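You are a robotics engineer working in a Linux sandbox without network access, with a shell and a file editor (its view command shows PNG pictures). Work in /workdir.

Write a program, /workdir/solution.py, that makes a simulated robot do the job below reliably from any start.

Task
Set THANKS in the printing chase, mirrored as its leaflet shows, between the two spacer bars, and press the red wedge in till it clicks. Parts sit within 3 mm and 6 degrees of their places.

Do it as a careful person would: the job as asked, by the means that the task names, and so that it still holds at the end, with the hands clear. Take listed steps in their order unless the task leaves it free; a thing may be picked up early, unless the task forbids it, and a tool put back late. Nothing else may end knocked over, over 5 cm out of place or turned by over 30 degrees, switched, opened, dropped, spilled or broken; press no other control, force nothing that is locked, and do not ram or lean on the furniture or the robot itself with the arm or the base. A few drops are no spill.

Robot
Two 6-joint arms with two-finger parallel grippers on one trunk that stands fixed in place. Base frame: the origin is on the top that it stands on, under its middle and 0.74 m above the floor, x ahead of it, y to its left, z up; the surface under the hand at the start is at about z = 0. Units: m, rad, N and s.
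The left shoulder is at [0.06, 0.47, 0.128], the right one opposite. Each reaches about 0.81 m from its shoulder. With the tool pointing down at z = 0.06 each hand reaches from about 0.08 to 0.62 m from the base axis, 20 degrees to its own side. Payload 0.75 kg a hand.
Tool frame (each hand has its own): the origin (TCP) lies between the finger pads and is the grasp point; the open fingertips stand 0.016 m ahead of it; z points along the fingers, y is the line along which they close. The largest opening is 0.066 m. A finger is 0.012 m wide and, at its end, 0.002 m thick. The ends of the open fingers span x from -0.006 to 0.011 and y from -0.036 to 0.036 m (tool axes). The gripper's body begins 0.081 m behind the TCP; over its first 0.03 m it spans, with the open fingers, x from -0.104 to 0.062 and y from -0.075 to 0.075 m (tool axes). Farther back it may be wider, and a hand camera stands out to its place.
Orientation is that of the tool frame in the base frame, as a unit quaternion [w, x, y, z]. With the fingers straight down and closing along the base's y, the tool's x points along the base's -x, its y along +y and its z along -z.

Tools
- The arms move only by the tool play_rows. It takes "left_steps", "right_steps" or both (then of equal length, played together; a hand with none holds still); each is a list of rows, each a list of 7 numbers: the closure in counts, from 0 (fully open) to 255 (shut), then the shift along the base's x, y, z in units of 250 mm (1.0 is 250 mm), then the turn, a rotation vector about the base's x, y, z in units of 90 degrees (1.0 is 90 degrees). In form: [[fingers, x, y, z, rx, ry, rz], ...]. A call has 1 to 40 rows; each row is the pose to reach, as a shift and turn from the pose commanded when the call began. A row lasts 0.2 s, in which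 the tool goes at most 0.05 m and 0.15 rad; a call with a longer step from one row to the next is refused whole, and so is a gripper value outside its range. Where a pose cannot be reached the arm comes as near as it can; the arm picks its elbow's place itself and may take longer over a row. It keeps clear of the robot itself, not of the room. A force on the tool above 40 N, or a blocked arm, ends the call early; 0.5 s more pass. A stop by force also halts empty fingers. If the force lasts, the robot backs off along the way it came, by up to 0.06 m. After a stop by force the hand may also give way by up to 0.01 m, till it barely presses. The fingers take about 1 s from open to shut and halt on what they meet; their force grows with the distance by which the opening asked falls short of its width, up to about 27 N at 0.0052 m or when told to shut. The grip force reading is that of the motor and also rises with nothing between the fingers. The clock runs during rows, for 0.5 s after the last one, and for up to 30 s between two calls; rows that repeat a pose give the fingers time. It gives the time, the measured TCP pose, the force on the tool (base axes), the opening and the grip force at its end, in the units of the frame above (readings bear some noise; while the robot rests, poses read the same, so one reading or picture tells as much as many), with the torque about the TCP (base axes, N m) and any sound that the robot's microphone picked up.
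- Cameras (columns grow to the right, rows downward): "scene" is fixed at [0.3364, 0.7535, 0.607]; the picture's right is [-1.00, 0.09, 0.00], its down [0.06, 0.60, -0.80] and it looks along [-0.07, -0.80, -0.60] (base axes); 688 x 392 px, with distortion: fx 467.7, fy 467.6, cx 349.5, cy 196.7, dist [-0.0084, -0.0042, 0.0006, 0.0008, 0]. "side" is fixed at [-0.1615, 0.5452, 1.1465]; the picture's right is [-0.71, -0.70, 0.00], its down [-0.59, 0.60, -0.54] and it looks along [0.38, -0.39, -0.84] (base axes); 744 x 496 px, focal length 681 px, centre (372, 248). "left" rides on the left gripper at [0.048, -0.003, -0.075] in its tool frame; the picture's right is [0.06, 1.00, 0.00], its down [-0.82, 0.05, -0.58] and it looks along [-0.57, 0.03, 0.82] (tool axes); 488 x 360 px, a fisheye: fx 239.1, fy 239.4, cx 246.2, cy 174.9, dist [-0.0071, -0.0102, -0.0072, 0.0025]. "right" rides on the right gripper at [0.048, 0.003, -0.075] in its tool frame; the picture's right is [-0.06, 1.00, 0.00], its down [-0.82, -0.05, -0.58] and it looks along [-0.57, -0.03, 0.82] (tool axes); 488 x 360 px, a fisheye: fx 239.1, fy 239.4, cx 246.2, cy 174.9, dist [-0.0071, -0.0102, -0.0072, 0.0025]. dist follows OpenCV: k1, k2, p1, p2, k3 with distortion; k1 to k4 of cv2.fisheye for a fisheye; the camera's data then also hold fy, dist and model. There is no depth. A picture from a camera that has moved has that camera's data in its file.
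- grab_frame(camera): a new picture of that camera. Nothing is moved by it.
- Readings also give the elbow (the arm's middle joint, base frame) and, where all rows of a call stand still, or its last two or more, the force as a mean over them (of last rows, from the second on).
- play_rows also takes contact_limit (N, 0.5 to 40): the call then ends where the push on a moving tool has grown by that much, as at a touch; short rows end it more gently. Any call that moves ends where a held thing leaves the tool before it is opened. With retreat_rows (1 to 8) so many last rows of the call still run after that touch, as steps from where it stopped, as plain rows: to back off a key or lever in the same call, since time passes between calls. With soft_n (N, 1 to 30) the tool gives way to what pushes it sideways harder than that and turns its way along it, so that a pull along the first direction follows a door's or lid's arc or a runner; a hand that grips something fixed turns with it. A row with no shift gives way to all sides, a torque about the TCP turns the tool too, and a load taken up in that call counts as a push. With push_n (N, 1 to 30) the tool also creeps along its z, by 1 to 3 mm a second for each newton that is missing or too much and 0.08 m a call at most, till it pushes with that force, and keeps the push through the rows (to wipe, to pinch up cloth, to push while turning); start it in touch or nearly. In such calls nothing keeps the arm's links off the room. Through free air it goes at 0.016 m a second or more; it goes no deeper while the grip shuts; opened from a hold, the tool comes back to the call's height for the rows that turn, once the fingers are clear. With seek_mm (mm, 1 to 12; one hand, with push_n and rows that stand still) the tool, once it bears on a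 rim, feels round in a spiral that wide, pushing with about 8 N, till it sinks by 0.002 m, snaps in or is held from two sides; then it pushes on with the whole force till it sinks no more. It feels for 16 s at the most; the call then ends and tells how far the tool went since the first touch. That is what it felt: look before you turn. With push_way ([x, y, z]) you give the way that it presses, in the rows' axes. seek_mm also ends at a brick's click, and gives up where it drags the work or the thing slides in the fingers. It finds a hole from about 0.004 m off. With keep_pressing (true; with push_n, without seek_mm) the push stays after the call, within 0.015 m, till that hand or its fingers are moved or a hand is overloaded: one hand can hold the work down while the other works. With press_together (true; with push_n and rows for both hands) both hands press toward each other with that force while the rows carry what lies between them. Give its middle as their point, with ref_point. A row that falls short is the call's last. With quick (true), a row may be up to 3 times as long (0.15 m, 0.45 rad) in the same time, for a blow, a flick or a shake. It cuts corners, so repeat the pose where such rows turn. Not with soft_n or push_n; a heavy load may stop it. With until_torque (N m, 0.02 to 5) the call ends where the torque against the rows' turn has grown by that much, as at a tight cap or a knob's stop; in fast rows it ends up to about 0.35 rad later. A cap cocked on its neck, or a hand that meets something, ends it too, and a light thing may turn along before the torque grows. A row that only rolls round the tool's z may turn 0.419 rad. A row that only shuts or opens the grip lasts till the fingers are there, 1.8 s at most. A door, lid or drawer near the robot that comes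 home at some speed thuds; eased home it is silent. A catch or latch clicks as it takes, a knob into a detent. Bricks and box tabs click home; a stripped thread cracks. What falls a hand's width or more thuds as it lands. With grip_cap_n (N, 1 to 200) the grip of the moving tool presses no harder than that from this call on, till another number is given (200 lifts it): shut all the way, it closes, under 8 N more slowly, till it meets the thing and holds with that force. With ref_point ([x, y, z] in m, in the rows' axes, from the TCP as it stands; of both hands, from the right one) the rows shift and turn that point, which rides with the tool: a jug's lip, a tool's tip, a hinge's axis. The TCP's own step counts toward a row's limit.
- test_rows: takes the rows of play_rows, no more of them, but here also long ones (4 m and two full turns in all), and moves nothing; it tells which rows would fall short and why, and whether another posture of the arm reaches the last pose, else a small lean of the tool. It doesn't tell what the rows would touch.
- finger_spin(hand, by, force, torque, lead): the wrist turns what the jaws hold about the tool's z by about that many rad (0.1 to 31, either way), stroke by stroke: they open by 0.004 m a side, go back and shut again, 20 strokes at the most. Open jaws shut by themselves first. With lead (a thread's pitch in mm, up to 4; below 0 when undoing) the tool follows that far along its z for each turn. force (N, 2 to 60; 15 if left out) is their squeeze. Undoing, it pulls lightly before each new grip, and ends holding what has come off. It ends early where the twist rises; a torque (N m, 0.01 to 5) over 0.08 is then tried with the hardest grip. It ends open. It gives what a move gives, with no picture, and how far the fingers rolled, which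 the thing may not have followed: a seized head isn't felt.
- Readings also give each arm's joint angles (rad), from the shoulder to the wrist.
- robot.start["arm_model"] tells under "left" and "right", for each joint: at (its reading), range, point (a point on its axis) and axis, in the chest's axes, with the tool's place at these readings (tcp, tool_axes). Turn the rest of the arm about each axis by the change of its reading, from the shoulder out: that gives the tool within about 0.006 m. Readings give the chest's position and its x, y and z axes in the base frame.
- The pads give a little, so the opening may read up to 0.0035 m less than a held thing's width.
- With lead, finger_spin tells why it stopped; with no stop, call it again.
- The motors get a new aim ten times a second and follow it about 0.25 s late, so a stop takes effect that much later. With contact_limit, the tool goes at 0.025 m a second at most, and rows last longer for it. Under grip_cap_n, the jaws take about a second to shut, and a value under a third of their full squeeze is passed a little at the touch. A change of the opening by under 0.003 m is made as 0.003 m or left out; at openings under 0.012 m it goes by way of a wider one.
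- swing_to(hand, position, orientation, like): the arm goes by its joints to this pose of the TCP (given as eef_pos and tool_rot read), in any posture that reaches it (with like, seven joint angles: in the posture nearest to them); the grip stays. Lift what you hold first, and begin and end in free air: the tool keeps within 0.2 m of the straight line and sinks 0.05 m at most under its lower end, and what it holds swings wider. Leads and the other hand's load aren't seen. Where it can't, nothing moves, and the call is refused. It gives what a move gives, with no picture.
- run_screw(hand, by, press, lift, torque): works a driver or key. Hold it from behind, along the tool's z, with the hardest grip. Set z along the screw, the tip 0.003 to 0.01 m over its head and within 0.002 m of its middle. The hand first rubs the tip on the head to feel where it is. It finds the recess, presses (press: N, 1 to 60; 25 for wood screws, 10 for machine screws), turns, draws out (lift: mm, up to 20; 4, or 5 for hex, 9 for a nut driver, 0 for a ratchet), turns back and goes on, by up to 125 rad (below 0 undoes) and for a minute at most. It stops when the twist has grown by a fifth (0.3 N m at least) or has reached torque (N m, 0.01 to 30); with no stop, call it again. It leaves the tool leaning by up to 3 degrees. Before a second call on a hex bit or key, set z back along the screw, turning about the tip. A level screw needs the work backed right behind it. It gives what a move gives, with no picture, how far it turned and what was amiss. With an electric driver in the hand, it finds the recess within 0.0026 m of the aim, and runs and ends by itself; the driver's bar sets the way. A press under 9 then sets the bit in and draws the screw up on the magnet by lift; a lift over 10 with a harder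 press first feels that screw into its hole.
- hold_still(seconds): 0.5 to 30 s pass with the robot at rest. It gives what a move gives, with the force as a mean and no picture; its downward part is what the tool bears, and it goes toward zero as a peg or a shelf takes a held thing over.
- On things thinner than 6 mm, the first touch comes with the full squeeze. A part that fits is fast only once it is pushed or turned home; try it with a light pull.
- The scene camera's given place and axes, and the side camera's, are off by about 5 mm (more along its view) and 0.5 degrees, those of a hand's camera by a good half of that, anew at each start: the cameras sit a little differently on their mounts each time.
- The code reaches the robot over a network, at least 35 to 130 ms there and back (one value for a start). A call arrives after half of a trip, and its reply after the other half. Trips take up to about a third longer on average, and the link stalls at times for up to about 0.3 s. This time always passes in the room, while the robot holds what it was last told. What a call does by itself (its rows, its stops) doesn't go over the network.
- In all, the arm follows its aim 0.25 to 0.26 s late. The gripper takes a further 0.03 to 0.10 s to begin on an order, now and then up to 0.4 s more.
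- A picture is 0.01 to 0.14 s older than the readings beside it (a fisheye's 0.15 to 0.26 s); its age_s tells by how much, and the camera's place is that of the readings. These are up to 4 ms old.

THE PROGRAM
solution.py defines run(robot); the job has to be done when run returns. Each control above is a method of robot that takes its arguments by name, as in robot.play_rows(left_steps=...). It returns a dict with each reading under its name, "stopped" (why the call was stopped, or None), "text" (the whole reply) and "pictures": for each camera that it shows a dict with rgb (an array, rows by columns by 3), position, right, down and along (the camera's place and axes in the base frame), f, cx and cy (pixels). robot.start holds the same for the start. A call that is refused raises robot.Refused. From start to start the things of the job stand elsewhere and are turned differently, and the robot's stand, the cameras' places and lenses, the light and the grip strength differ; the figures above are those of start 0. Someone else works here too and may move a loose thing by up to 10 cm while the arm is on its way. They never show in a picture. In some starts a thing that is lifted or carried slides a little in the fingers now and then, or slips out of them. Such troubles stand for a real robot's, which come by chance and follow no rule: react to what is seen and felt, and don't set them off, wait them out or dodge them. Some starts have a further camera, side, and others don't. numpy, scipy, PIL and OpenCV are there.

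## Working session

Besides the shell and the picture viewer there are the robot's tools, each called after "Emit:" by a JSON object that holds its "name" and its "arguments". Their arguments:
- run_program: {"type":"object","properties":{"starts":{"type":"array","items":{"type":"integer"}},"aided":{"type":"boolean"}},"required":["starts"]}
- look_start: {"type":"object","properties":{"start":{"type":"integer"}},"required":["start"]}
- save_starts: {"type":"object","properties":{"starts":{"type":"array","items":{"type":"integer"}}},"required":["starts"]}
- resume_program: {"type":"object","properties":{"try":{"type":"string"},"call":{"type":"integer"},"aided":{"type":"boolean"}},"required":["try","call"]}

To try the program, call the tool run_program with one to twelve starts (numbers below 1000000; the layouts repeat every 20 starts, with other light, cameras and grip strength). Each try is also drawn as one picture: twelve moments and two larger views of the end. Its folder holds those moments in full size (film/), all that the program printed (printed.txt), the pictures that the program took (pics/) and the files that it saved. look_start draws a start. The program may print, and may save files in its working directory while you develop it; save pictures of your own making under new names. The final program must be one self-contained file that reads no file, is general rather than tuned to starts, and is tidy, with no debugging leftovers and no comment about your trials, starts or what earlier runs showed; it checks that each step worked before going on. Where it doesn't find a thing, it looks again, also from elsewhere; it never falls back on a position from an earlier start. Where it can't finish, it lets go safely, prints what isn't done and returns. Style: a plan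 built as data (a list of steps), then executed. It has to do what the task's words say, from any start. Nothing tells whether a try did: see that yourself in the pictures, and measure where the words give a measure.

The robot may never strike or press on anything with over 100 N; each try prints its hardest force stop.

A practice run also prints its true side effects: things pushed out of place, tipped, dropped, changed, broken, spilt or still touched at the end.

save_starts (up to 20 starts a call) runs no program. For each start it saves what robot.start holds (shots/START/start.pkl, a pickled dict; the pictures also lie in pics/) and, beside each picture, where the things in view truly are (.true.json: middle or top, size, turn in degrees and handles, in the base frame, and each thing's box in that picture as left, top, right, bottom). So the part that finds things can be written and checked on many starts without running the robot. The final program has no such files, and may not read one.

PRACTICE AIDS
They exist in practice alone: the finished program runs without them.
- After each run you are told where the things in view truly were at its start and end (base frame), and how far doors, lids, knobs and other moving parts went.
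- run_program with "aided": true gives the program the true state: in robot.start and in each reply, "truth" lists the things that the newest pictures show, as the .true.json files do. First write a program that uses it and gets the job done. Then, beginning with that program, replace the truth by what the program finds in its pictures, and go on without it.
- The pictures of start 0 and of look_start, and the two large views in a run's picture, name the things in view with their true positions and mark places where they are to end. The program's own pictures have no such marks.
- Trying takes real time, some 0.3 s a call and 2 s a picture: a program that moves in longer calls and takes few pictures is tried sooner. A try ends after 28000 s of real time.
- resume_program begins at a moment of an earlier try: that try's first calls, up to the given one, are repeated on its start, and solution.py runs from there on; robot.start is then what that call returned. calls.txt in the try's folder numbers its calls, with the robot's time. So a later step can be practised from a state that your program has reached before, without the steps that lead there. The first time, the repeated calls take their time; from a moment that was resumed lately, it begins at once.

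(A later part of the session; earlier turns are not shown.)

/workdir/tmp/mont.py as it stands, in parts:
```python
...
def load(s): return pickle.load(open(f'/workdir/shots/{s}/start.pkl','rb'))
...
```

```bash
cd /workdir; sed -n '120,400p' tmp/all.txt | grep -v "letter [er]" | sed 's/\[0.0[0-9]*, 0.04, 0.023\]//'
```

```text
    ('folded cream t-shirt', (0.305, -0.555, 0.031)) -89.0 [0.189, 0.229, 0.021]
    ('letter a block', (0.401, 0.208, 0.016)) 89.0 
    ('letter h block', (0.34, 0.16, 0.016)) -87.0 
    ('letter k block', (0.276, 0.088, 0.016)) -21.0 
    ('letter n block', (0.427, 0.101, 0.016)) 84.0 
    ('letter s block', (0.34, 0.221, 0.016)) -92.0 
    ('letter t block', (0.192, -0.032, 0.012)) -81.0 
    ('locking wedge', (0.321, -0.356, 0.021)) -5.0 [0.06, 0.02, 0.034]
    ('printing chase', (0.34, -0.09, 0.01)) -90.0 [0.215, 0.133, 0.02]
    ('spacer bar', (0.326, -0.308, 0.012)) -5.0 [0.169, 0.014, 0.016]
    ('spacer bar', (0.33, -0.263, 0.012)) -5.0 [0.169, 0.014, 0.016]
    ('spacer tray', (0.325, -0.31, 0.006)) -95.0 [0.16, 0.23, 0.012]
    ('type leaflet', (0.58, -0.063, 0.133)) -90.0 [0.42, 0.193, 0.265]
    ('type tray', (0.34, 0.16, 0.006)) -90.0 [0.2, 0.23, 0.012]
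8 ['scene', 'right', 'left', 'side'] [0.3239, 0.1395, 0.2118] [0.3595, -0.2115, 0.2121] [-0.3679 -1.0717  1.2374] (392, 688, 3) (360, 488, 3) 239.1
    ('folded cream t-shirt', (0.305, -0.555, 0.031)) -89.0 [0.189, 0.229, 0.021]
    ('letter a block', (0.399, 0.236, 0.016)) -116.0 
    ('letter h block', (0.334, 0.16, 0.016)) -86.0 
    ('letter k block', (0.415, 0.103, 0.016)) 9.0 
    ('letter n block', (0.405, 0.161, 0.016)) -91.0 
    ('letter s block', (0.291, 0.215, 0.016)) -13.0 
    ('letter t block', (0.264, 0.098, 0.016)) -87.0 
    ('locking wedge', (0.354, -0.379, 0.014)) 178.0 [0.06, 0.02, 0.034]
    ('printing chase', (0.34, -0.09, 0.01)) -90.0 [0.215, 0.133, 0.02]
    ('spacer bar', (0.342, -0.317, 0.012)) -2.0 [0.169, 0.014, 0.016]
    ('spacer bar', (0.344, -0.271, 0.012)) -2.0 [0.169, 0.014, 0.016]
    ('spacer tray', (0.342, -0.319, 0.006)) -92.0 [0.16, 0.23, 0.012]
    ('type leaflet', (0.592, -0.017, 0.133)) -95.0 [0.42, 0.193, 0.265]
    ('type tray', (0.334, 0.16, 0.006)) -89.0 [0.2, 0.23, 0.012]
9 ['scene', 'right', 'left', 'side'] [0.3135, 0.1642, 0.2424] [0.3202, -0.1476, 0.2682] [-0.0415 -0.8247  0.9509] (392, 688, 3) (360, 488, 3) 239.1
    ('letter a block', (0.411, 0.271, 0.016)) -88.0 
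    ('letter h block', (0.34, 0.21, 0.016)) -87.0 
    ('letter k block', (0.269, 0.271, 0.016)) -87.0 
    ('letter n block', (0.411, 0.21, 0.016)) -92.0 
    ('letter s block', (0.34, 0.271, 0.016)) -92.0 
    ('letter t block', (0.173, 0.21, 0.012)) 157.0 
    ('locking wedge', (0.32, -0.323, 0.021)) -3.0 [0.06, 0.02, 0.034]
    ('printing chase', (0.34, -0.04, 0.01)) -90.0 [0.215, 0.133, 0.02]
    ('spacer bar', (0.322, -0.275, 0.012)) -3.0 [0.169, 0.014, 0.016]
    ('spacer bar', (0.324, -0.229, 0.012)) -3.0 [0.169, 0.014, 0.016]
    ('spacer tray', (0.322, -0.277, 0.006)) -93.0 [0.16, 0.23, 0.012]
    ('truffle tray', (0.607, -0.156, 0.566)) -90.0 [0.14, 0.08, 0.012]
    ('type leaflet', (0.6, 0.019, 0.133)) -87.0 [0.42, 0.193, 0.265]
    ('type tray', (0.34, 0.21, 0.006)) -90.0 [0.2, 0.23, 0.012]
10 ['scene', 'right', 'left', 'side'] [0.325, 0.1384, 0.2119] [0.3382, -0.0964, 0.2116] [-0.1648 -1.0809  1.2378] (392, 688, 3) (360, 488, 3) 239.1
    ('letter a block', (0.407, 0.277, 0.016)) -87.0 
    ('letter h block', (0.336, 0.215, 0.016)) -86.0 
    ('letter k block', (0.265, 0.275, 0.016)) -86.0 
    ('letter n block', (0.407, 0.216, 0.016)) -91.0 
    ('letter s block', (0.336, 0.276, 0.016)) -91.0 
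    ('letter t block', (0.266, 0.153, 0.016)) -87.0 
    ('locking wedge', (0.351, -0.326, 0.021)) -3.0 [0.06, 0.02, 0.034]
    ('printing chase', (0.34, -0.04, 0.01)) -90.0 [0.215, 0.133, 0.02]
    ('spacer bar', (0.354, -0.278, 0.012)) -3.0 [0.169, 0.014, 0.016]
    ('spacer bar', (0.356, -0.232, 0.012)) -3.0 [0.169, 0.014, 0.016]
    ('spacer tray', (0.353, -0.28, 0.006)) -93.0 [0.16, 0.23, 0.012]
    ('truffle tray', (0.607, -0.156, 0.566)) -90.0 [0.14, 0.08, 0.012]
    ('type leaflet', (0.594, 0.026, 0.133)) -87.0 [0.42, 0.193, 0.265]
    ('type tray', (0.336, 0.215, 0.006)) -89.0 [0.2, 0.23, 0.012]
11 ['scene', 'right', 'left', 'side'] [0.371, 0.2861, 0.2126] [0.3445, -0.0651, 0.2107] [-0.2801 -0.9563  1.2401] (392, 688, 3) (360, 488, 3) 239.1
    ('folded cream t-shirt', (0.305, -0.455, 0.031)) -89.0 [0.189, 0.229, 0.021]
    ('letter a block', (0.414, 0.191, 0.016)) -162.0 
    ('letter h block', (0.32, 0.243, 0.016)) 180.0 
    ('letter k block', (0.263, 0.3, 0.016)) -85.0 
    ('letter n block', (0.394, 0.279, 0.016)) 12.0 
    ('letter s block', (0.334, 0.302, 0.016)) -90.0 
    ('letter t block', (0.205, 0.066, 0.012)) -27.0 
    ('locking wedge', (0.338, -0.264, 0.021)) 1.0 [0.06, 0.02, 0.034]
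    ('printing chase', (0.34, 0.01, 0.01)) -90.0 [0.215, 0.133, 0.02]
    ('spacer bar', (0.337, -0.216, 0.012)) 1.0 [0.169, 0.014, 0.016]
    ('spacer bar', (0.343, -0.161, 0.012)) -177.0 [0.169, 0.014, 0.016]
    ('spacer tray', (0.337, -0.218, 0.006)) -89.0 [0.16, 0.23, 0.012]
    ('type leaflet', (0.576, 0.104, 0.133)) -89.0 [0.42, 0.193, 0.265]
    ('type tray', (0.336, 0.241, 0.006)) -88.0 [0.2, 0.23, 0.012]
12 ['scene', 'right', 'left', 'side'] [0.3268, 0.1324, 0.2118] [0.3121, -0.1648, 0.2524] [ 0.428  -0.6985  0.6556] (392, 688, 3) (360, 488, 3) 239.1
    ('letter a block', (0.419, 0.232, 0.016)) 165.0 
    ('letter h block', (0.405, 0.095, 0.016)) 145.0 
    ('letter k block', (0.347, 0.159, 0.016)) 21.0 
    ('letter n block', (0.411, 0.16, 0.016)) -92.0 
    ('letter s block', (0.34, 0.221, 0.016)) -92.0 
    ('letter t block', (0.269, 0.099, 0.016)) -88.0 
    ('locking wedge', (0.327, -0.348, 0.021)) 3.0 [0.06, 0.02, 0.034]
    ('printing chase', (0.34, -0.09, 0.01)) -90.0 [0.215, 0.133, 0.02]
    ('spacer bar', (0.323, -0.254, 0.012)) 3.0 [0.169, 0.014, 0.016]
    ('spacer bar', (0.325, -0.3, 0.012)) 3.0 [0.169, 0.014, 0.016]
    ('spacer tray', (0.325, -0.302, 0.006)) -87.0 [0.16, 0.23, 0.012]
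    ('type leaflet', (0.588, -0.015, 0.133)) -88.0 [0.42, 0.193, 0.265]
    ('type tray', (0.34, 0.16, 0.006)) -90.0 [0.2, 0.23, 0.012]
13 ['scene', 'right', 'left', 'side'] [0.3329, 0.2539, 0.2806] [0.3351, -0.1054, 0.2116] [-0.5002 -1.0665  0.9297] (392, 688, 3) (360, 488, 3) 239.1
    ('folded cream t-shirt', (0.305, -0.455, 0.031)) -89.0 [0.189, 0.229, 0.021]
    ('letter a block', (0.398, 0.321, 0.016)) -87.0 
    ('letter h block', (0.329, 0.258, 0.016)) -86.0 
    ('letter k block', (0.256, 0.318, 0.016)) -86.0 
    ('letter n block', (0.39, 0.199, 0.016)) 91.0 
    ('letter s block', (0.404, 0.271, 0.016)) -126.0 
    ('letter t block', (0.259, 0.196, 0.016)) -87.0 
    ('locking wedge', (0.337, -0.255, 0.021)) -1.0 [0.06, 0.02, 0.034]
    ('printing chase', (0.34, 0.01, 0.01)) -90.0 [0.215, 0.133, 0.02]
    ('spacer bar', (0.322, -0.195, 0.012)) 180.0 [0.169, 0.014, 0.016]
    ('spacer bar', (0.339, -0.161, 0.012)) -1.0 [0.169, 0.014, 0.016]
    ('spacer tray', (0.338, -0.209, 0.006)) -91.0 [0.16, 0.23, 0.012]
    ('type leaflet', (0.589, 0.067, 0.133)) -85.0 [0.42, 0.193, 0.265]
    ('type tray', (0.329, 0.258, 0.006)) -89.0 [0.2, 0.23, 0.012]
14 ['scene', 'right', 'left', 'side'] [0.3408, 0.0904, 0.2109] [0.3179, -0.1519, 0.2122] [-0.2503 -0.4954  0.6056] (392, 688, 3) (360, 488, 3) 239.1
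    ('folded cream t-shirt', (0.305, -0.555, 0.031)) -89.0 [0.189, 0.229, 0.021]
    ('letter a block', (0.411, 0.221, 0.016)) -88.0 
    ('letter h block', (0.401, 0.091, 0.016)) 179.0 
    ('letter k block', (0.269, 0.221, 0.016)) -87.0 
    ('letter n block', (0.398, 0.164, 0.016)) 22.0 
    ('letter s block', (0.34, 0.221, 0.016)) -92.0 
    ('letter t block', (0.213, -0.037, 0.012)) -133.0 
    ('locking wedge', (0.352, -0.348, 0.021)) 4.0 [0.06, 0.02, 0.034]
    ('printing chase', (0.34, -0.09, 0.01)) -90.0 [0.215, 0.133, 0.02]
    ('spacer bar', (0.346, -0.254, 0.012)) 4.0 [0.169, 0.014, 0.016]
    ('spacer bar', (0.349, -0.3, 0.012)) 4.0 [0.169, 0.014, 0.016]
    ('spacer tray', (0.349, -0.302, 0.006)) -86.0 [0.16, 0.23, 0.012]
    ('type leaflet', (0.601, -0.079, 0.133)) -95.0 [0.42, 0.193, 0.265]
    ('type tray', (0.34, 0.16, 0.006)) -90.0 [0.2, 0.23, 0.012]
15 ['scene', 'right', 'left', 'side'] [0.3092, 0.1715, 0.263] [0.3333, -0.113, 0.2514] [-0.1671 -0.4018  0.7022] (392, 688, 3) (360, 488, 3) 239.1
    ('folded cream t-shirt', (0.305, -0.455, 0.031)) -89.0 [0.189, 0.229, 0.021]
    ('letter a block', (0.333, 0.253, 0.016)) 63.0 
    ('letter h block', (0.399, 0.208, 0.016)) 100.0 
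    ('letter k block', (0.269, 0.321, 0.016)) -87.0 
    ('letter n block', (0.411, 0.26, 0.016)) -92.0 
    ('letter s block', (0.43, 0.333, 0.016)) -36.0 
    ('letter t block', (0.176, 0.249, 0.012)) -154.0 
    ('locking wedge', (0.338, -0.259, 0.021)) 0.0 [0.06, 0.02, 0.034]
    ('printing chase', (0.34, 0.01, 0.01)) -90.0 [0.215, 0.133, 0.02]
    ('spacer bar', (0.338, -0.211, 0.012)) 0.0 [0.169, 0.014, 0.016]
    ('spacer bar', (0.338, -0.165, 0.012)) 0.0 [0.169, 0.014, 0.016]
    ('spacer tray', (0.338, -0.213, 0.006)) -90.0 [0.16, 0.23, 0.012]
    ('type leaflet', (0.578, 0.04, 0.133)) -89.0 [0.42, 0.193, 0.265]
    ('type tray', (0.34, 0.26, 0.006)) -90.0 [0.2, 0.23, 0.012]
16 ['scene', 'right', 'left', 'side'] [0.3281, 0.1291, 0.2118] [0.3218, -0.1443, 0.2682] [-0.2441 -0.4871  0.586 ] (392, 688, 3) (360, 488, 3) 239.1
    ('folded cream t-shirt', (0.305, -0.505, 0.031)) -89.0 [0.189, 0.229, 0.021]
    ('letter a block', (0.411, 0.271, 0.016)) -88.0 
    ('letter h block', (0.34, 0.21, 0.016)) -87.0 
    ('letter k block', (0.269, 0.271, 0.016)) -87.0 
    ('letter n block', (0.418, 0.139, 0.016)) -138.0 
    ('letter s block', (0.34, 0.271, 0.016)) -92.0 
    ('letter t block', (0.17, 0.21, 0.012)) 40.0 
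    ('locking wedge', (0.338, -0.318, 0.021)) -2.0 [0.06, 0.02, 0.034]
    ('printing chase', (0.34, -0.04, 0.01)) -90.0 [0.215, 0.133, 0.02]
    ('spacer bar', (0.34, -0.27, 0.012)) -2.0 [0.169, 0.014, 0.016]
    ('spacer bar', (0.341, -0.224, 0.012)) -2.0 [0.169, 0.014, 0.016]
    ('spacer tray', (0.34, -0.272, 0.006)) -92.0 [0.16, 0.23, 0.012]
    ('type leaflet', (0.58, -0.071, 0.133)) -92.0 [0.42, 0.193, 0.265]
    ('type tray', (0.34, 0.21, 0.006)) -90.0 [0.2, 0.23, 0.012]
17 ['scene', 'right', 'left', 'side'] [0.3495, 0.2298, 0.2125] [0.3311, -0.118, 0.2117] [0.0617 1.0064 0.7401] (392, 688, 3) (360, 488, 3) 239.1
    ('folded cream t-shirt', (0.305, -0.455, 0.031)) -89.0 [0.189, 0.229, 0.021]
    ('letter a block', (0.354, 0.316, 0.016)) -52.0 
    ('letter h block', (0.423, 0.202, 0.016)) -28.0 
    ('letter k block', (0.269, 0.321, 0.016)) -87.0 
    ('letter n block', (0.411, 0.26, 0.016)) -92.0 
    ('letter s block', (0.331, 0.259, 0.016)) -118.0 
    ('letter t block', (0.269, 0.199, 0.016)) -88.0 
    ('locking wedge', (0.33, -0.244, 0.021)) 0.0 [0.06, 0.02, 0.034]
    ('printing chase', (0.34, 0.01, 0.01)) -90.0 [0.215, 0.133, 0.02]
    ('spacer bar', (0.33, -0.196, 0.012)) 0.0 [0.169, 0.014, 0.016]
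    ('spacer bar', (0.33, -0.15, 0.012)) 0.0 [0.169, 0.014, 0.016]
    ('spacer tray', (0.33, -0.198, 0.006)) -90.0 [0.16, 0.23, 0.012]
    ('type leaflet', (0.589, 0.082, 0.133)) -95.0 [0.42, 0.193, 0.265]
    ('type tray', (0.34, 0.26, 0.006)) -90.0 [0.2, 0.23, 0.012]
18 ['scene', 'right', 'left', 'side'] [0.3428, 0.0789, 0.211] [0.296, -0.1932, 0.2854] [-0.0919 -0.6785  1.1234] (392, 688, 3) (360, 488, 3) 239.1
    ('letter a block', (0.411, 0.221, 0.016)) -88.0 
    ('letter h block', (0.34, 0.16, 0.016)) -87.0 
    ('letter k block', (0.282, 0.22, 0.016)) -154.0 
    ('letter n block', (0.397, 0.146, 0.016)) -80.0 
    ('letter s block', (0.34, 0.221, 0.016)) -92.0 
    ('letter t block', (0.269, 0.099, 0.016)) -88.0 
    ('locking wedge', (0.341, -0.387, 0.021)) 0.0 [0.06, 0.02, 0.034]
    ('printing chase', (0.34, -0.09, 0.01)) -90.0 [0.215, 0.133, 0.02]
    ('spacer bar', (0.341, -0.339, 0.012)) 0.0 [0.169, 0.014, 0.016]
    ('spacer bar', (0.341, -0.293, 0.012)) 0.0 [0.169, 0.014, 0.016]
    ('spacer tray', (0.341, -0.341, 0.006)) -90.0 [0.16, 0.23, 0.012]
    ('truffle tray', (0.607, -0.206, 0.566)) -90.0 [0.14, 0.08, 0.012]
    ('type leaflet', (0.614, -0.095, 0.133)) -94.0 [0.42, 0.193, 0.265]
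    ('type tray', (0.34, 0.16, 0.006)) -90.0 [0.2, 0.23, 0.012]
19 ['scene', 'right', 'left', 'side'] [0.3246, 0.1381, 0.2119] [0.3235, -0.1384, 0.2124] [-0.0424 -0.7252  1.0843] (392, 688, 3) (360, 488, 3) 239.1
    ('letter a block', (0.411, 0.221, 0.016)) -88.0 
    ('letter h block', (0.34, 0.16, 0.016)) -87.0 
    ('letter k block', (0.269, 0.221, 0.016)) -87.0 
    ('letter n block', (0.411, 0.16, 0.016)) -92.0 
    ('letter s block', (0.34, 0.221, 0.016)) -92.0 
    ('letter t block', (0.269, 0.099, 0.016)) -88.0 
    ('locking wedge', (0.341, -0.377, 0.021)) -2.0 [0.06, 0.02, 0.034]
    ('printing chase', (0.34, -0.09, 0.01)) -90.0 [0.215, 0.133, 0.02]
    ('spacer bar', (0.343, -0.329, 0.012)) -2.0 [0.169, 0.014, 0.016]
    ('spacer bar', (0.345, -0.283, 0.012)) -2.0 [0.169, 0.014, 0.016]
    ('spacer tray', (0.343, -0.331, 0.006)) -92.0 [0.16, 0.23, 0.012]
    ('type leaflet', (0.613, -0.12, 0.133)) -89.0 [0.42, 0.193, 0.265]
    ('type tray', (0.34, 0.16, 0.006)) -90.0 [0.2, 0.23, 0.012]
```

View /workdir/tmp/m_scene0.png

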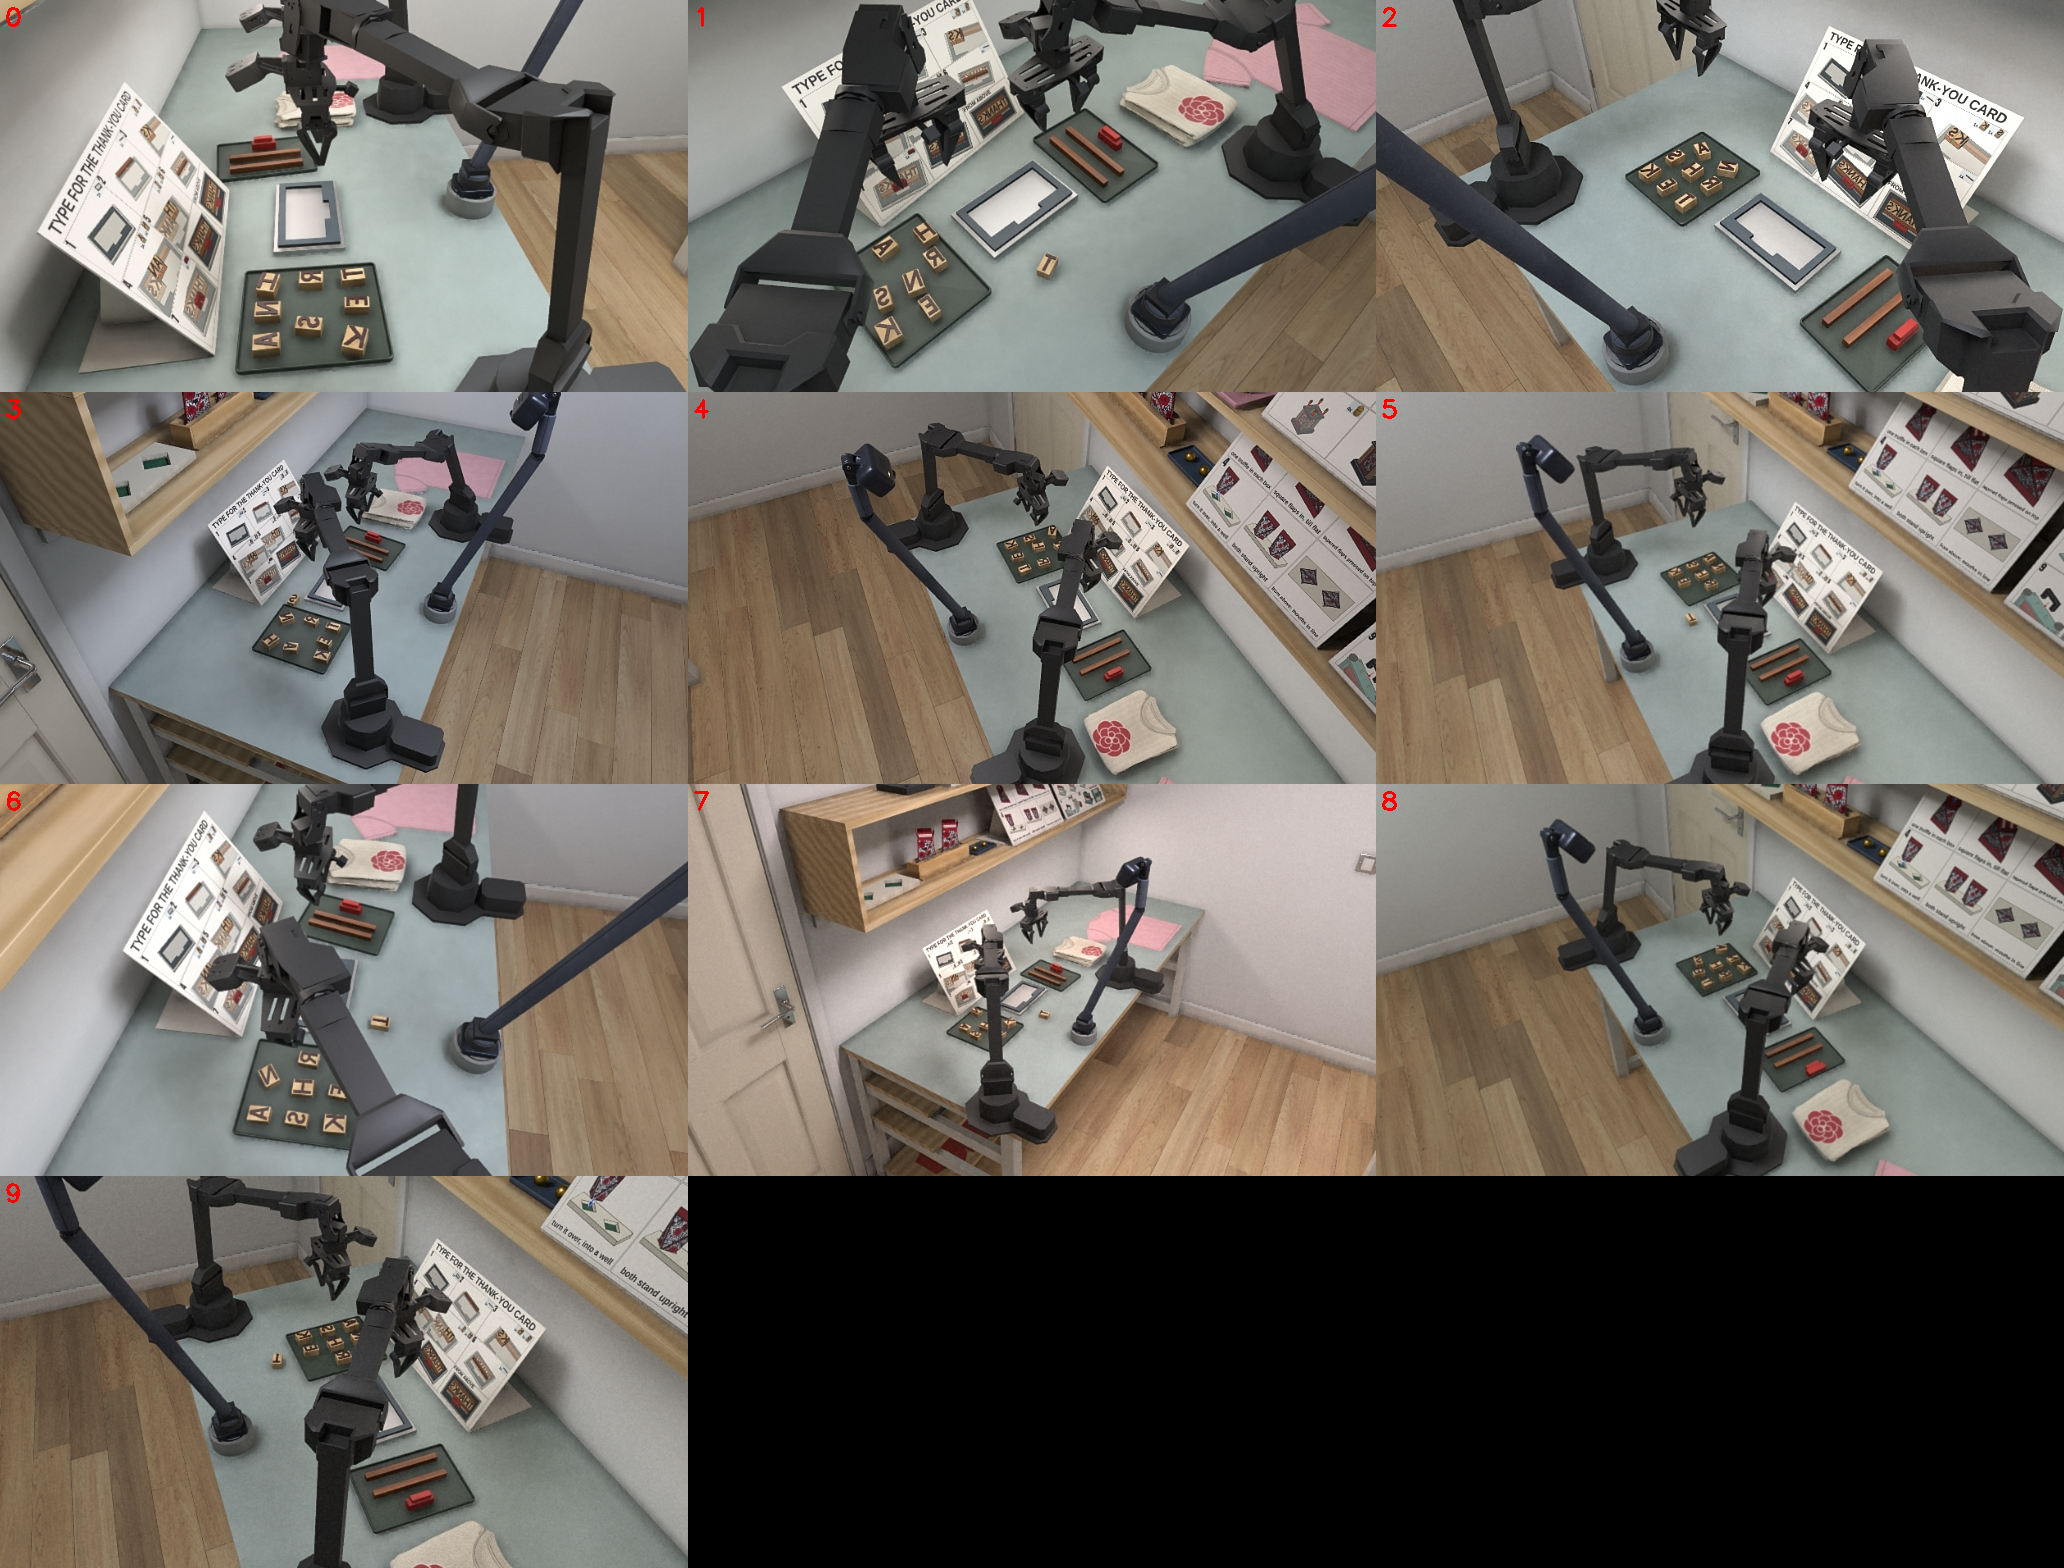

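View /workdir/tmp/m_left0.png

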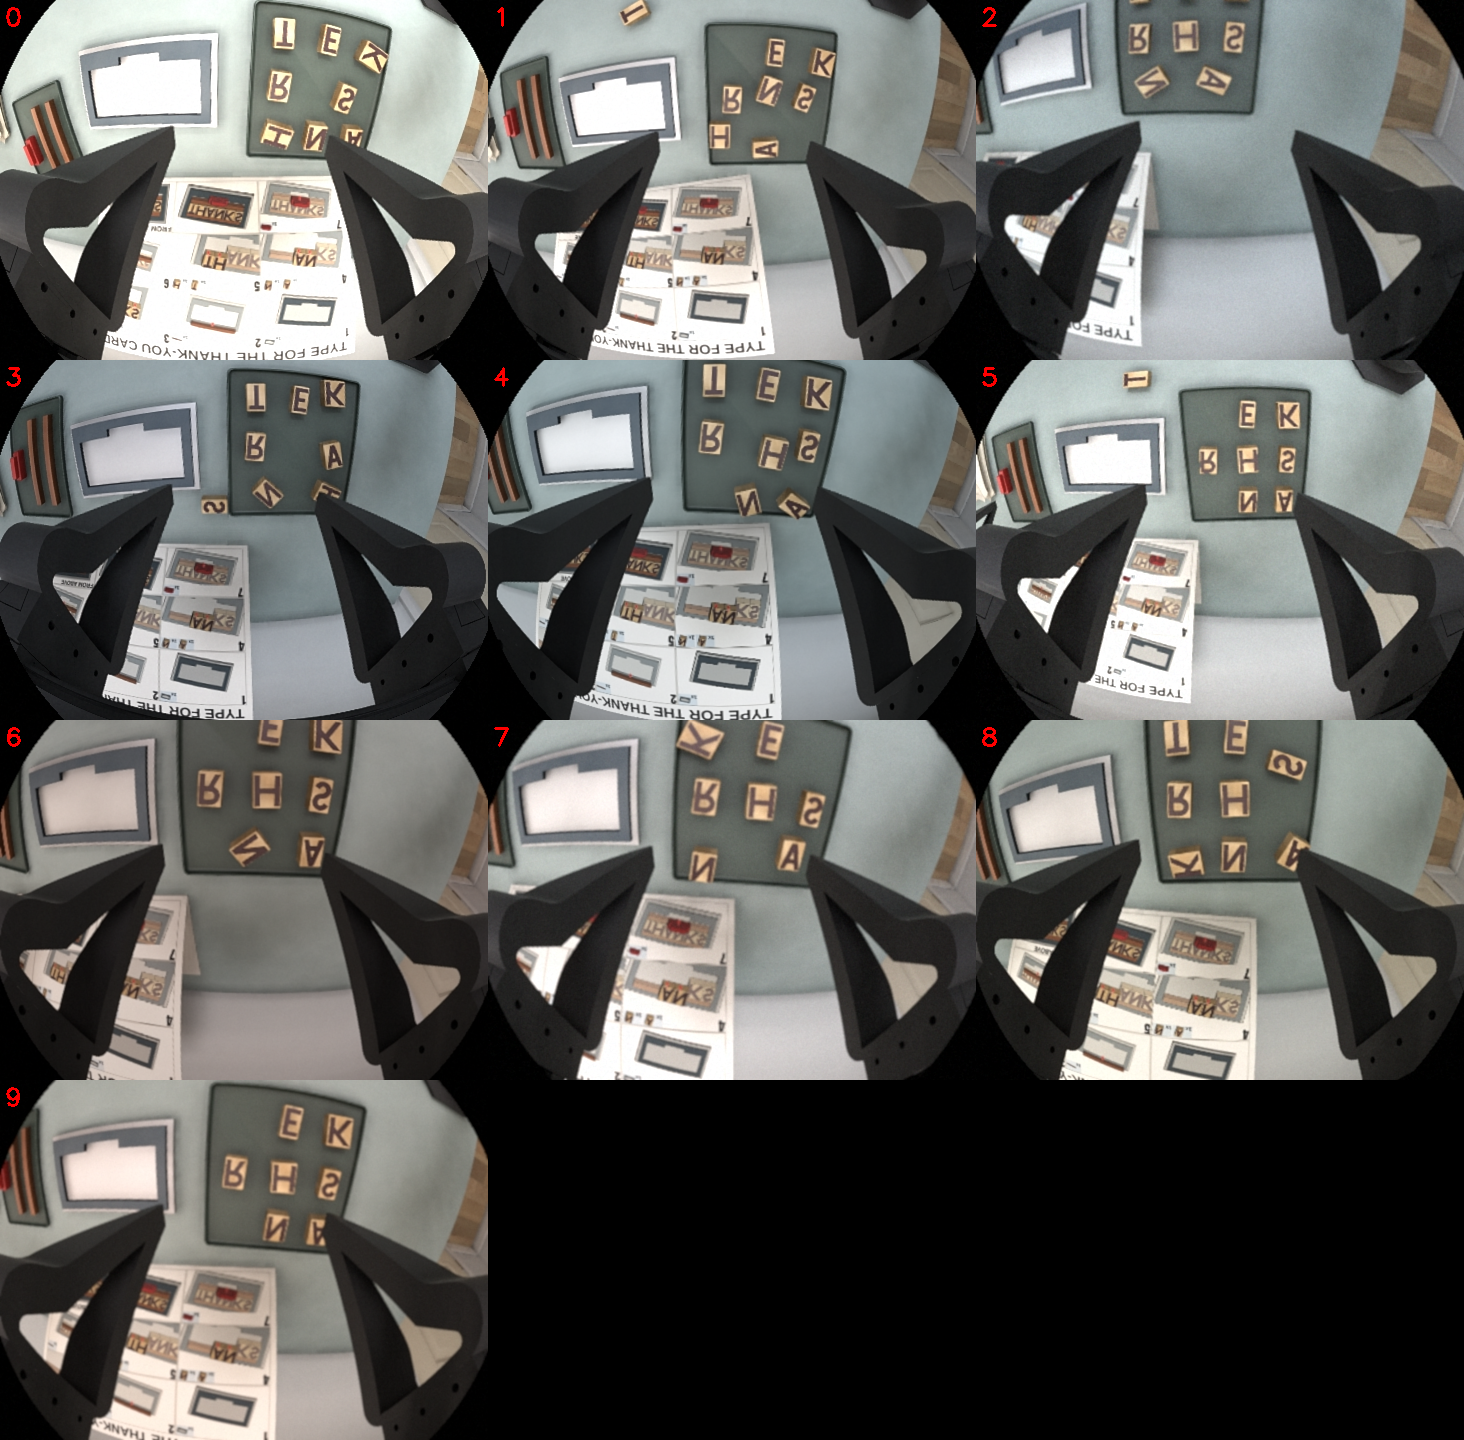

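Emit:
{"name": "look_start", "arguments": {"start": 8}}

```text
time_s: 0.0
left_eef_pos: [0.3239, 0.1395, 0.2118]
left_tool_rot: [-0.007, 0.002, 1.0, 0.009]
left_force: [0.4, 0.7, 0.3]
left_torque: [-0.02, -0.04, 0.0]
left_width: 0.0659
left_finger_force: 0.0
left_joint angles: [0.897, 0.236, 0.0, 1.316, 0.0, 1.613, 0.892]
left_elbow: [0.1398, 0.3699, 0.4059]
right_eef_pos: [0.3595, -0.2115, 0.2121]
right_tool_rot: [-0.008, -0.004, 1.0, -0.007]
right_force: [-0.4, 1.3, 0.0]
right_torque: [-0.02, -0.02, 0.04]
right_width: 0.0659
right_finger_force: 0.0
right_joint angles: [0.712, 0.136, 0.0, 1.45, 0.0, 1.576, 0.703]
right_elbow: [0.1359, -0.4051, 0.417]
chest position: [-0.0001, -0.0001, 0.128]
chest axes: [[1.0, 0.0004, 0.0], [-0.0004, 1.0, 0.0], [0.0, 0.0, 1.0]]
pictures: runs/002_start8/pics/000_scene.png, runs/002_start8/pics/000_right.png, runs/002_start8/pics/000_left.png, runs/002_start8/pics/000_side.png
```

```bash
cd /workdir; python3 - <<'E'
import json,cv2,numpy as np,pickle
for c in ['right','scene']:
    for t in json.load(open(f'shots/8/pics/000_{c}.true.json'))['things']:
        if 'wedge' in t['name']: print(t)
ims=[]
for s in [8,11,13,6]:
    d=pickle.load(open(f'shots/{s}/start.pkl','rb'))
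    ims.append(cv2.resize(d['pictures']['right']['rgb'][:,:,::-1],None,fx=1.6,fy=1.6,interpolation=cv2.INTER_CUBIC))
cv2.imwrite('tmp/a.png',np.vstack([np.hstack(ims[:2]),np.hstack(ims[2:])]))
E
```

```text
{'name': 'locking wedge', 'centre': [0.354, -0.379, 0.014], 'size': [0.06, 0.02, 0.034], 'yaw': 178.0, 'tilt': 90, 'foot_top_z': [0.004, 0.024], 'box': [84, 71, 127, 126]}
{'name': 'locking wedge', 'centre': [0.354, -0.379, 0.014], 'size': [0.06, 0.02, 0.034], 'yaw': 178.0, 'tilt': 90, 'foot_top_z': [0.004, 0.024], 'box': [429, 276, 450, 293]}
```

View /workdir/tmp/a.png

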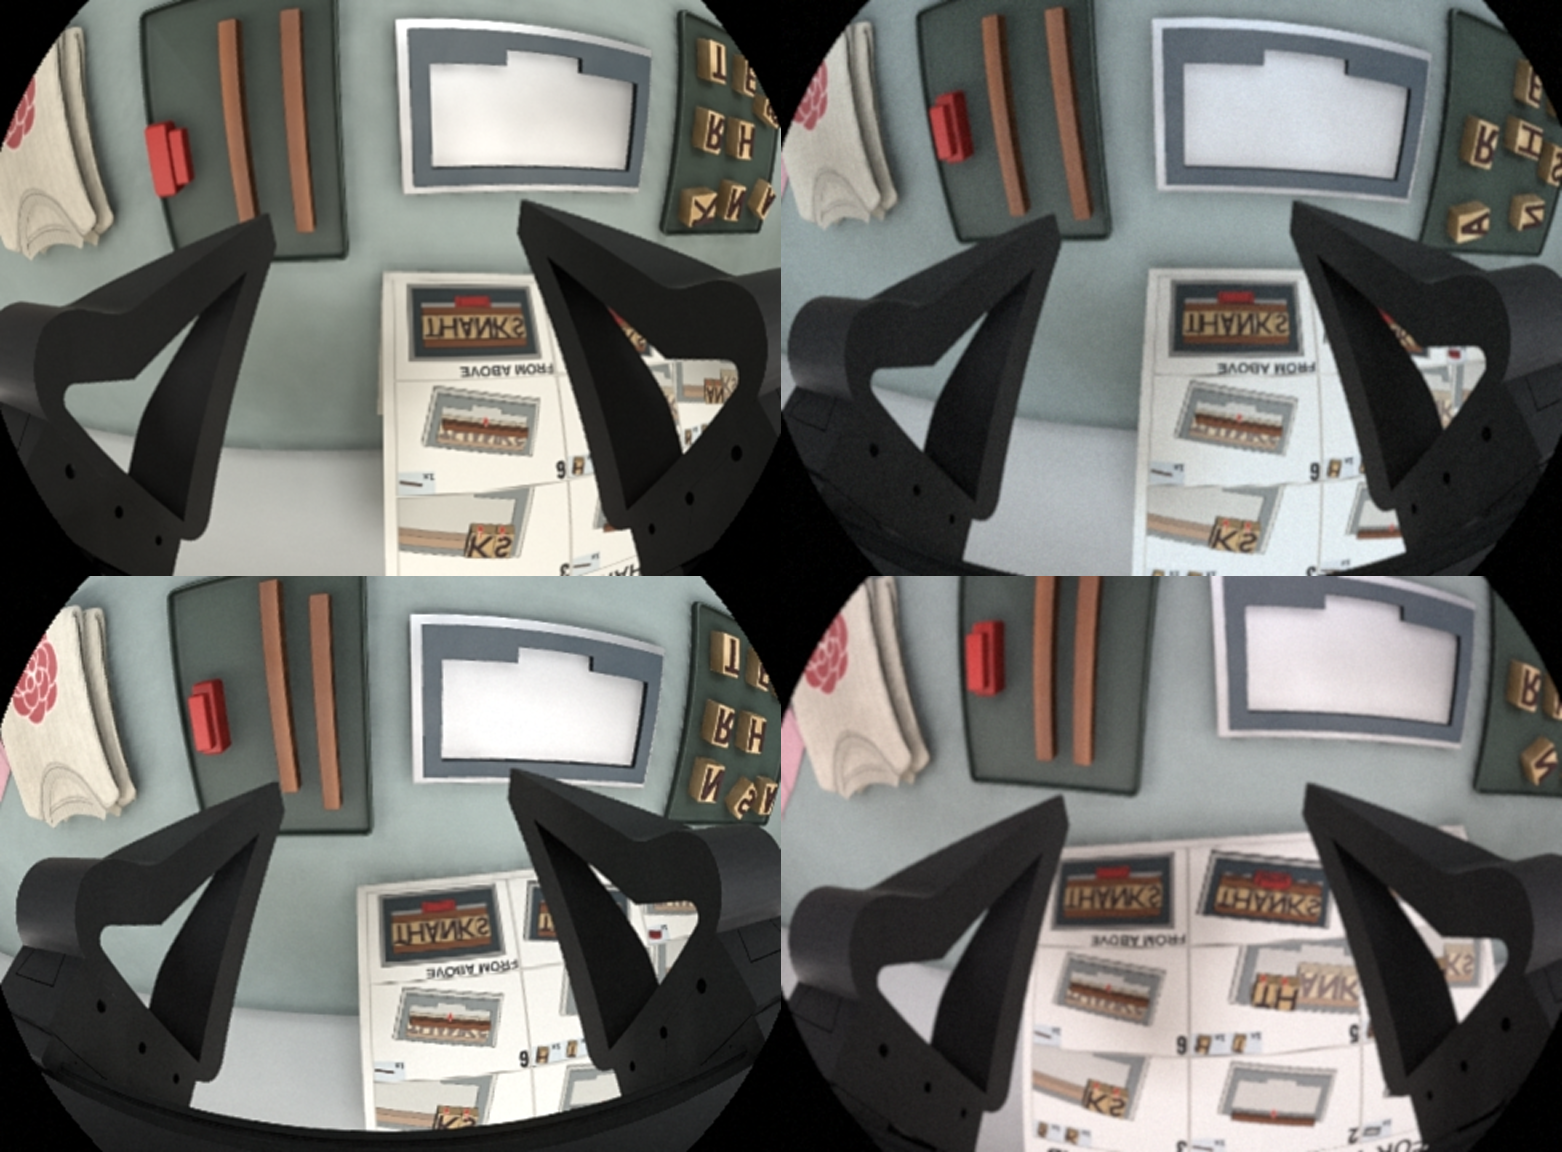

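View /workdir/runs/002_start8/pics/000_side.png

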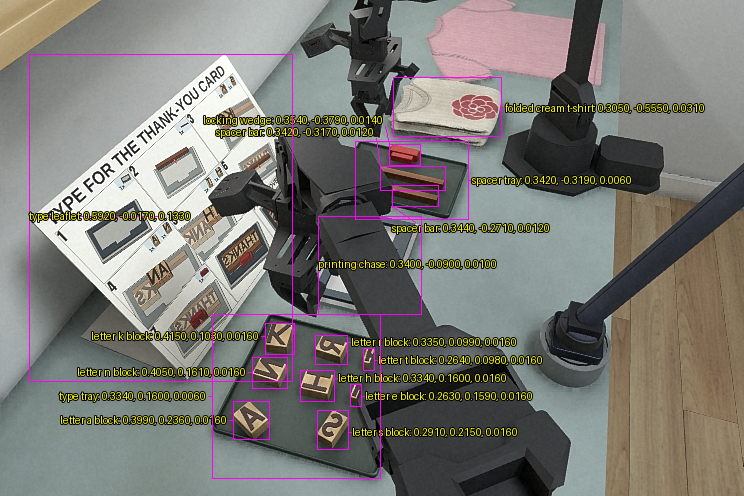

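```bash
cd /workdir; cat > solution.py <<'E'
import numpy as np, pickle
from scipy.spatial.transform import Rotation as Rot
def q2R(q): return Rot.from_quat([q[1],q[2],q[3],q[0]]).as_matrix()
def run(robot):
    st=robot.start
    cmd={h:(np.array(st[h+'_eef_pos']),q2R(st[h+'_tool_rot'])) for h in ('left','right')}
    R0=np.diag([-1.,1,-1])
    log=[]
    def move(h,p,R,g=0):
        p0,Rc=cmd[h]; p=np.array(p,float)
        rv=Rot.from_matrix(R@Rc.T).as_rotvec()
        n=int(max(np.linalg.norm(p-p0)/0.03,np.linalg.norm(rv)/0.12))+1
        rows=[[g,*((p-p0)*(i+1)/n/0.25),*(rv*(i+1)/n/(np.pi/2))] for i in range(n)]
        rows+= [rows[-1]]*2
        r=robot.play_rows(**{h+'_steps':[[float(x) for x in w] for w in rows]})
        cmd[h]=(p,R)
        print(r['text']); print(list(r.keys()), list(r.get('pictures',{})))
        return r
    def shot(c,name):
        r=robot.grab_frame(camera=c)
        print(r['text'][:300], list(r.keys()))
        log.append((name,r)); return r
    Ry=lambda d: Rot.from_euler('y',d,degrees=True).as_matrix()
    Rz=lambda d: Rot.from_euler('z',d,degrees=True).as_matrix()
    move('right',[0.3,-0.3,0.25],R0)
    for y in (0.22,0.12,0.02):
        move('left',[0.33,y,0.25],Ry(-45)@R0); shot('left','leaf')
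    for y in (0.02,0.12,0.22):
        move('left',[0.38,y,0.22],Ry(-35)@R0); shot('left','leaf')
    move('left',[0.34,0.01,0.16],R0); shot('left','chase')
    move('left',[0.34,0.01,0.10],R0); shot('left','chase')
    move('left',[0.34,0.01,0.10],R0,255); shot('left','chase')
    move('left',[0.38,0.01,0.12],Ry(20)@R0,0); shot('left','chase')
    move('left',[0.34,0.26,0.16],R0); shot('left','tray')
    move('left',[0.38,0.26,0.16],Ry(20)@R0); shot('left','tray')
    move('left',[0.3,0.3,0.25],R0)
    move('right',[0.40,-0.26,0.10],R0); shot('right','wedge')
    move('right',[0.40,-0.26,0.10],Rz(90)@R0); shot('right','wedge')
    shot('scene','s')
    pickle.dump(log,open('log.pkl','wb'))
E
```

```text
(no output)
```

Emit:
{"name": "run_program", "arguments": {"starts": [0], "aided": true}}

```text
start 0: the program ran to its end; ended at 34 s after 31 calls; force stops 0; side effects: none; picture: runs/003_start0/film.png
truly, at the start (base frame, m): letter s block middle [0.347, 0.294, 0.016], turned 79.0 degrees; letter k block middle [0.279, 0.327, 0.016], turned 161.0 degrees; letter n block middle [0.411, 0.26, 0.016], turned -92.0 degrees; letter a block middle [0.411, 0.321, 0.016], turned -88.0 degrees; letter h block middle [0.412, 0.203, 0.016], turned -15.0 degrees; letter t block middle [0.269, 0.199, 0.016], turned -88.0 degrees; spacer bar middle [0.429, -0.173, 0.012], turned 7.0 degrees; spacer bar middle [0.435, -0.219, 0.012], turned 7.0 degrees; locking wedge middle [0.44, -0.267, 0.021], turned 7.0 degrees; letter r block middle [0.34, 0.199, 0.016], turned -94.0 degrees; letter e block middle [0.269, 0.26, 0.016], turned -94.0 degrees; printing chase middle [0.34, 0.01, 0.01], turned -90.0 degrees; type tray middle [0.34, 0.26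, 0.006], turned -90.0 degrees; spacer tray middle [0.435, -0.221, 0.006], turned -83.0 degrees; type leaflet middle [0.594, 0.119, 0.133], turned -87.0 degrees; folded cream t-shirt middle [0.305, -0.455, 0.031], turned -89.0 degrees
truly, at the end (base frame, m): letter s block middle [0.347, 0.294, 0.016], turned 79.0 degrees; letter k block middle [0.279, 0.327, 0.016], turned 161.0 degrees; letter n block middle [0.411, 0.26, 0.016], turned -92.0 degrees; letter a block middle [0.411, 0.321, 0.016], turned -88.0 degrees; letter h block middle [0.412, 0.203, 0.016], turned -15.0 degrees; letter t block middle [0.269, 0.199, 0.016], turned -88.0 degrees; spacer bar middle [0.429, -0.173, 0.012], turned 7.0 degrees; spacer bar middle [0.435, -0.219, 0.012], turned 7.0 degrees; locking wedge middle [0.44, -0.267, 0.021], turned 7.0 degrees; spacer tray middle [0.435, -0.221, 0.006], turned -83.0 degrees; folded cream t-shirt middle [0.305, -0.455, 0.031], turned -89.0 degrees; folded cream t-shirt middle [0.315, -0.451, 0.01], turned -91.0 degrees; letter e block middle [0.269, 0.26, 0.016], turned -94.0 degrees; type tray middle [0.34, 0.26, 0.006], turned -90.0 degrees; letter r block middle [0.34, 0.199, 0.016], turned -94.0 degrees; printing chase middle [0.34, 0.01, 0.01], turned -90.0 degrees
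0.681, -0.3, 0.0, 1.827, -0.059, 1.532, 0.677]
left_elbow: [0.0351, 0.49, 0.432]
right_eef_pos: [0.3946, -0.2607, 0.0993]
right_tool_rot: [-0.003, 0.0, 1.0, 0.003]
right_force: [-6.0, -2.6, -0.3]
right_mean force: [-5.46, -2.27, -1.35]
right_torque: [-0.1, 0.07, -0.07]
right_width: 0.0659
right_finger_force: 0.1
right_joint angles: [0.555, 0.194, 0.0, 1.758, 0.01, 1.19, 0.55]
right_elbow: [0.1591, -0.409, 0.4111]
right joints allow a turn about the tool's z of: [2.443, -3.491]
chest position: [-0.0, -0.0001, 0.1281]
chest axes: [[1.0, 0.0, 0.0], [0.0, 1.0, 0.0], [0.0, 0.0, 1.0]]
['stopped', 'text', 'time_s', 'left_eef_pos', 'left_tool_rot', 'left_force', 'left_mean force', 'left_torque', 'left_width', 'left_finger_force', 'left_joint angles', 'left_elbow', 'right_eef_pos', 'right_tool_rot', 'right_force', 'right_mean force', 'right_torque', 'right_width', 'right_finger_force', 'right_joint angles', 'right_elbow', "right joints allow a turn about the tool's z of", 'chest position', 'chest axes', 'truth', 'pictures'] []
taken ['stopped', 'text', 'taken', 'truth', 'pictures']
time_s: 34.0
left_eef_pos: [0.2881, 0.3004, 0.2463]
left_tool_rot: [0.05, 0.001, 0.999, -0.003]
left_force: [3.7, -2.4, 1.9]
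left_mean force: [3.66, -2.39, 2.16]
left_torque: [0.05, 0.04, -0.02]
left_width: 0.0659
left_finger_force: 0.0
left_joint angles: [0.681, -0.3, 0.0, 1.829, -0.059, 1.532, 0.677]
left_elbow: [0.0351, 0.49, 0.432]
right_eef_pos: [0.3954, -0.2613, 0.102]
right_tool_rot: [-0.011, -0.705, 0.709, 0.015]
right_force: [-5.8, -2.3, -1.3]
right_mean force: [-4.66, -2.23, -0.4]
right_torque: [-0.03, -0.02, -0.1]
right_width: 0.0659
right_finger_force: 0.0
right_joint angles: [0.545, 0.209, 0.0, 1.728, 0.024, 1.232, -1.03]
right_elbow: [0.1632, -0.4081, 0.4091]
right joints allow a turn about the tool's z of: [4.014, -1.92]
chest position: [-0.0, -0.0001, 0.1281]
chest axes: [[1.0, 0.0, 0.0], [0.0, 1.0, 0.0], [0.0, 0.0, 1.0]]
['stopped', 'text', 'time_s', 'left_eef_pos', 'left_tool_rot', 'left_force', 'left_mean force', 'left_torque', 'left_width', 'left_finger_force', 'left_joint angles', 'left_elbow', 'right_eef_pos', 'right_tool_rot', 'right_force', 'right_mean force', 'right_torque', 'right_width', 'right_finger_force', 'right_joint angles', 'right_elbow', "right joints allow a turn about the tool's z of", 'chest position', 'chest axes', 'truth', 'pictures'] []
taken ['stopped', 'text', 'taken', 'truth', 'pictures']
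taken ['stopped', 'text', 'taken', 'truth', 'pictures']
```

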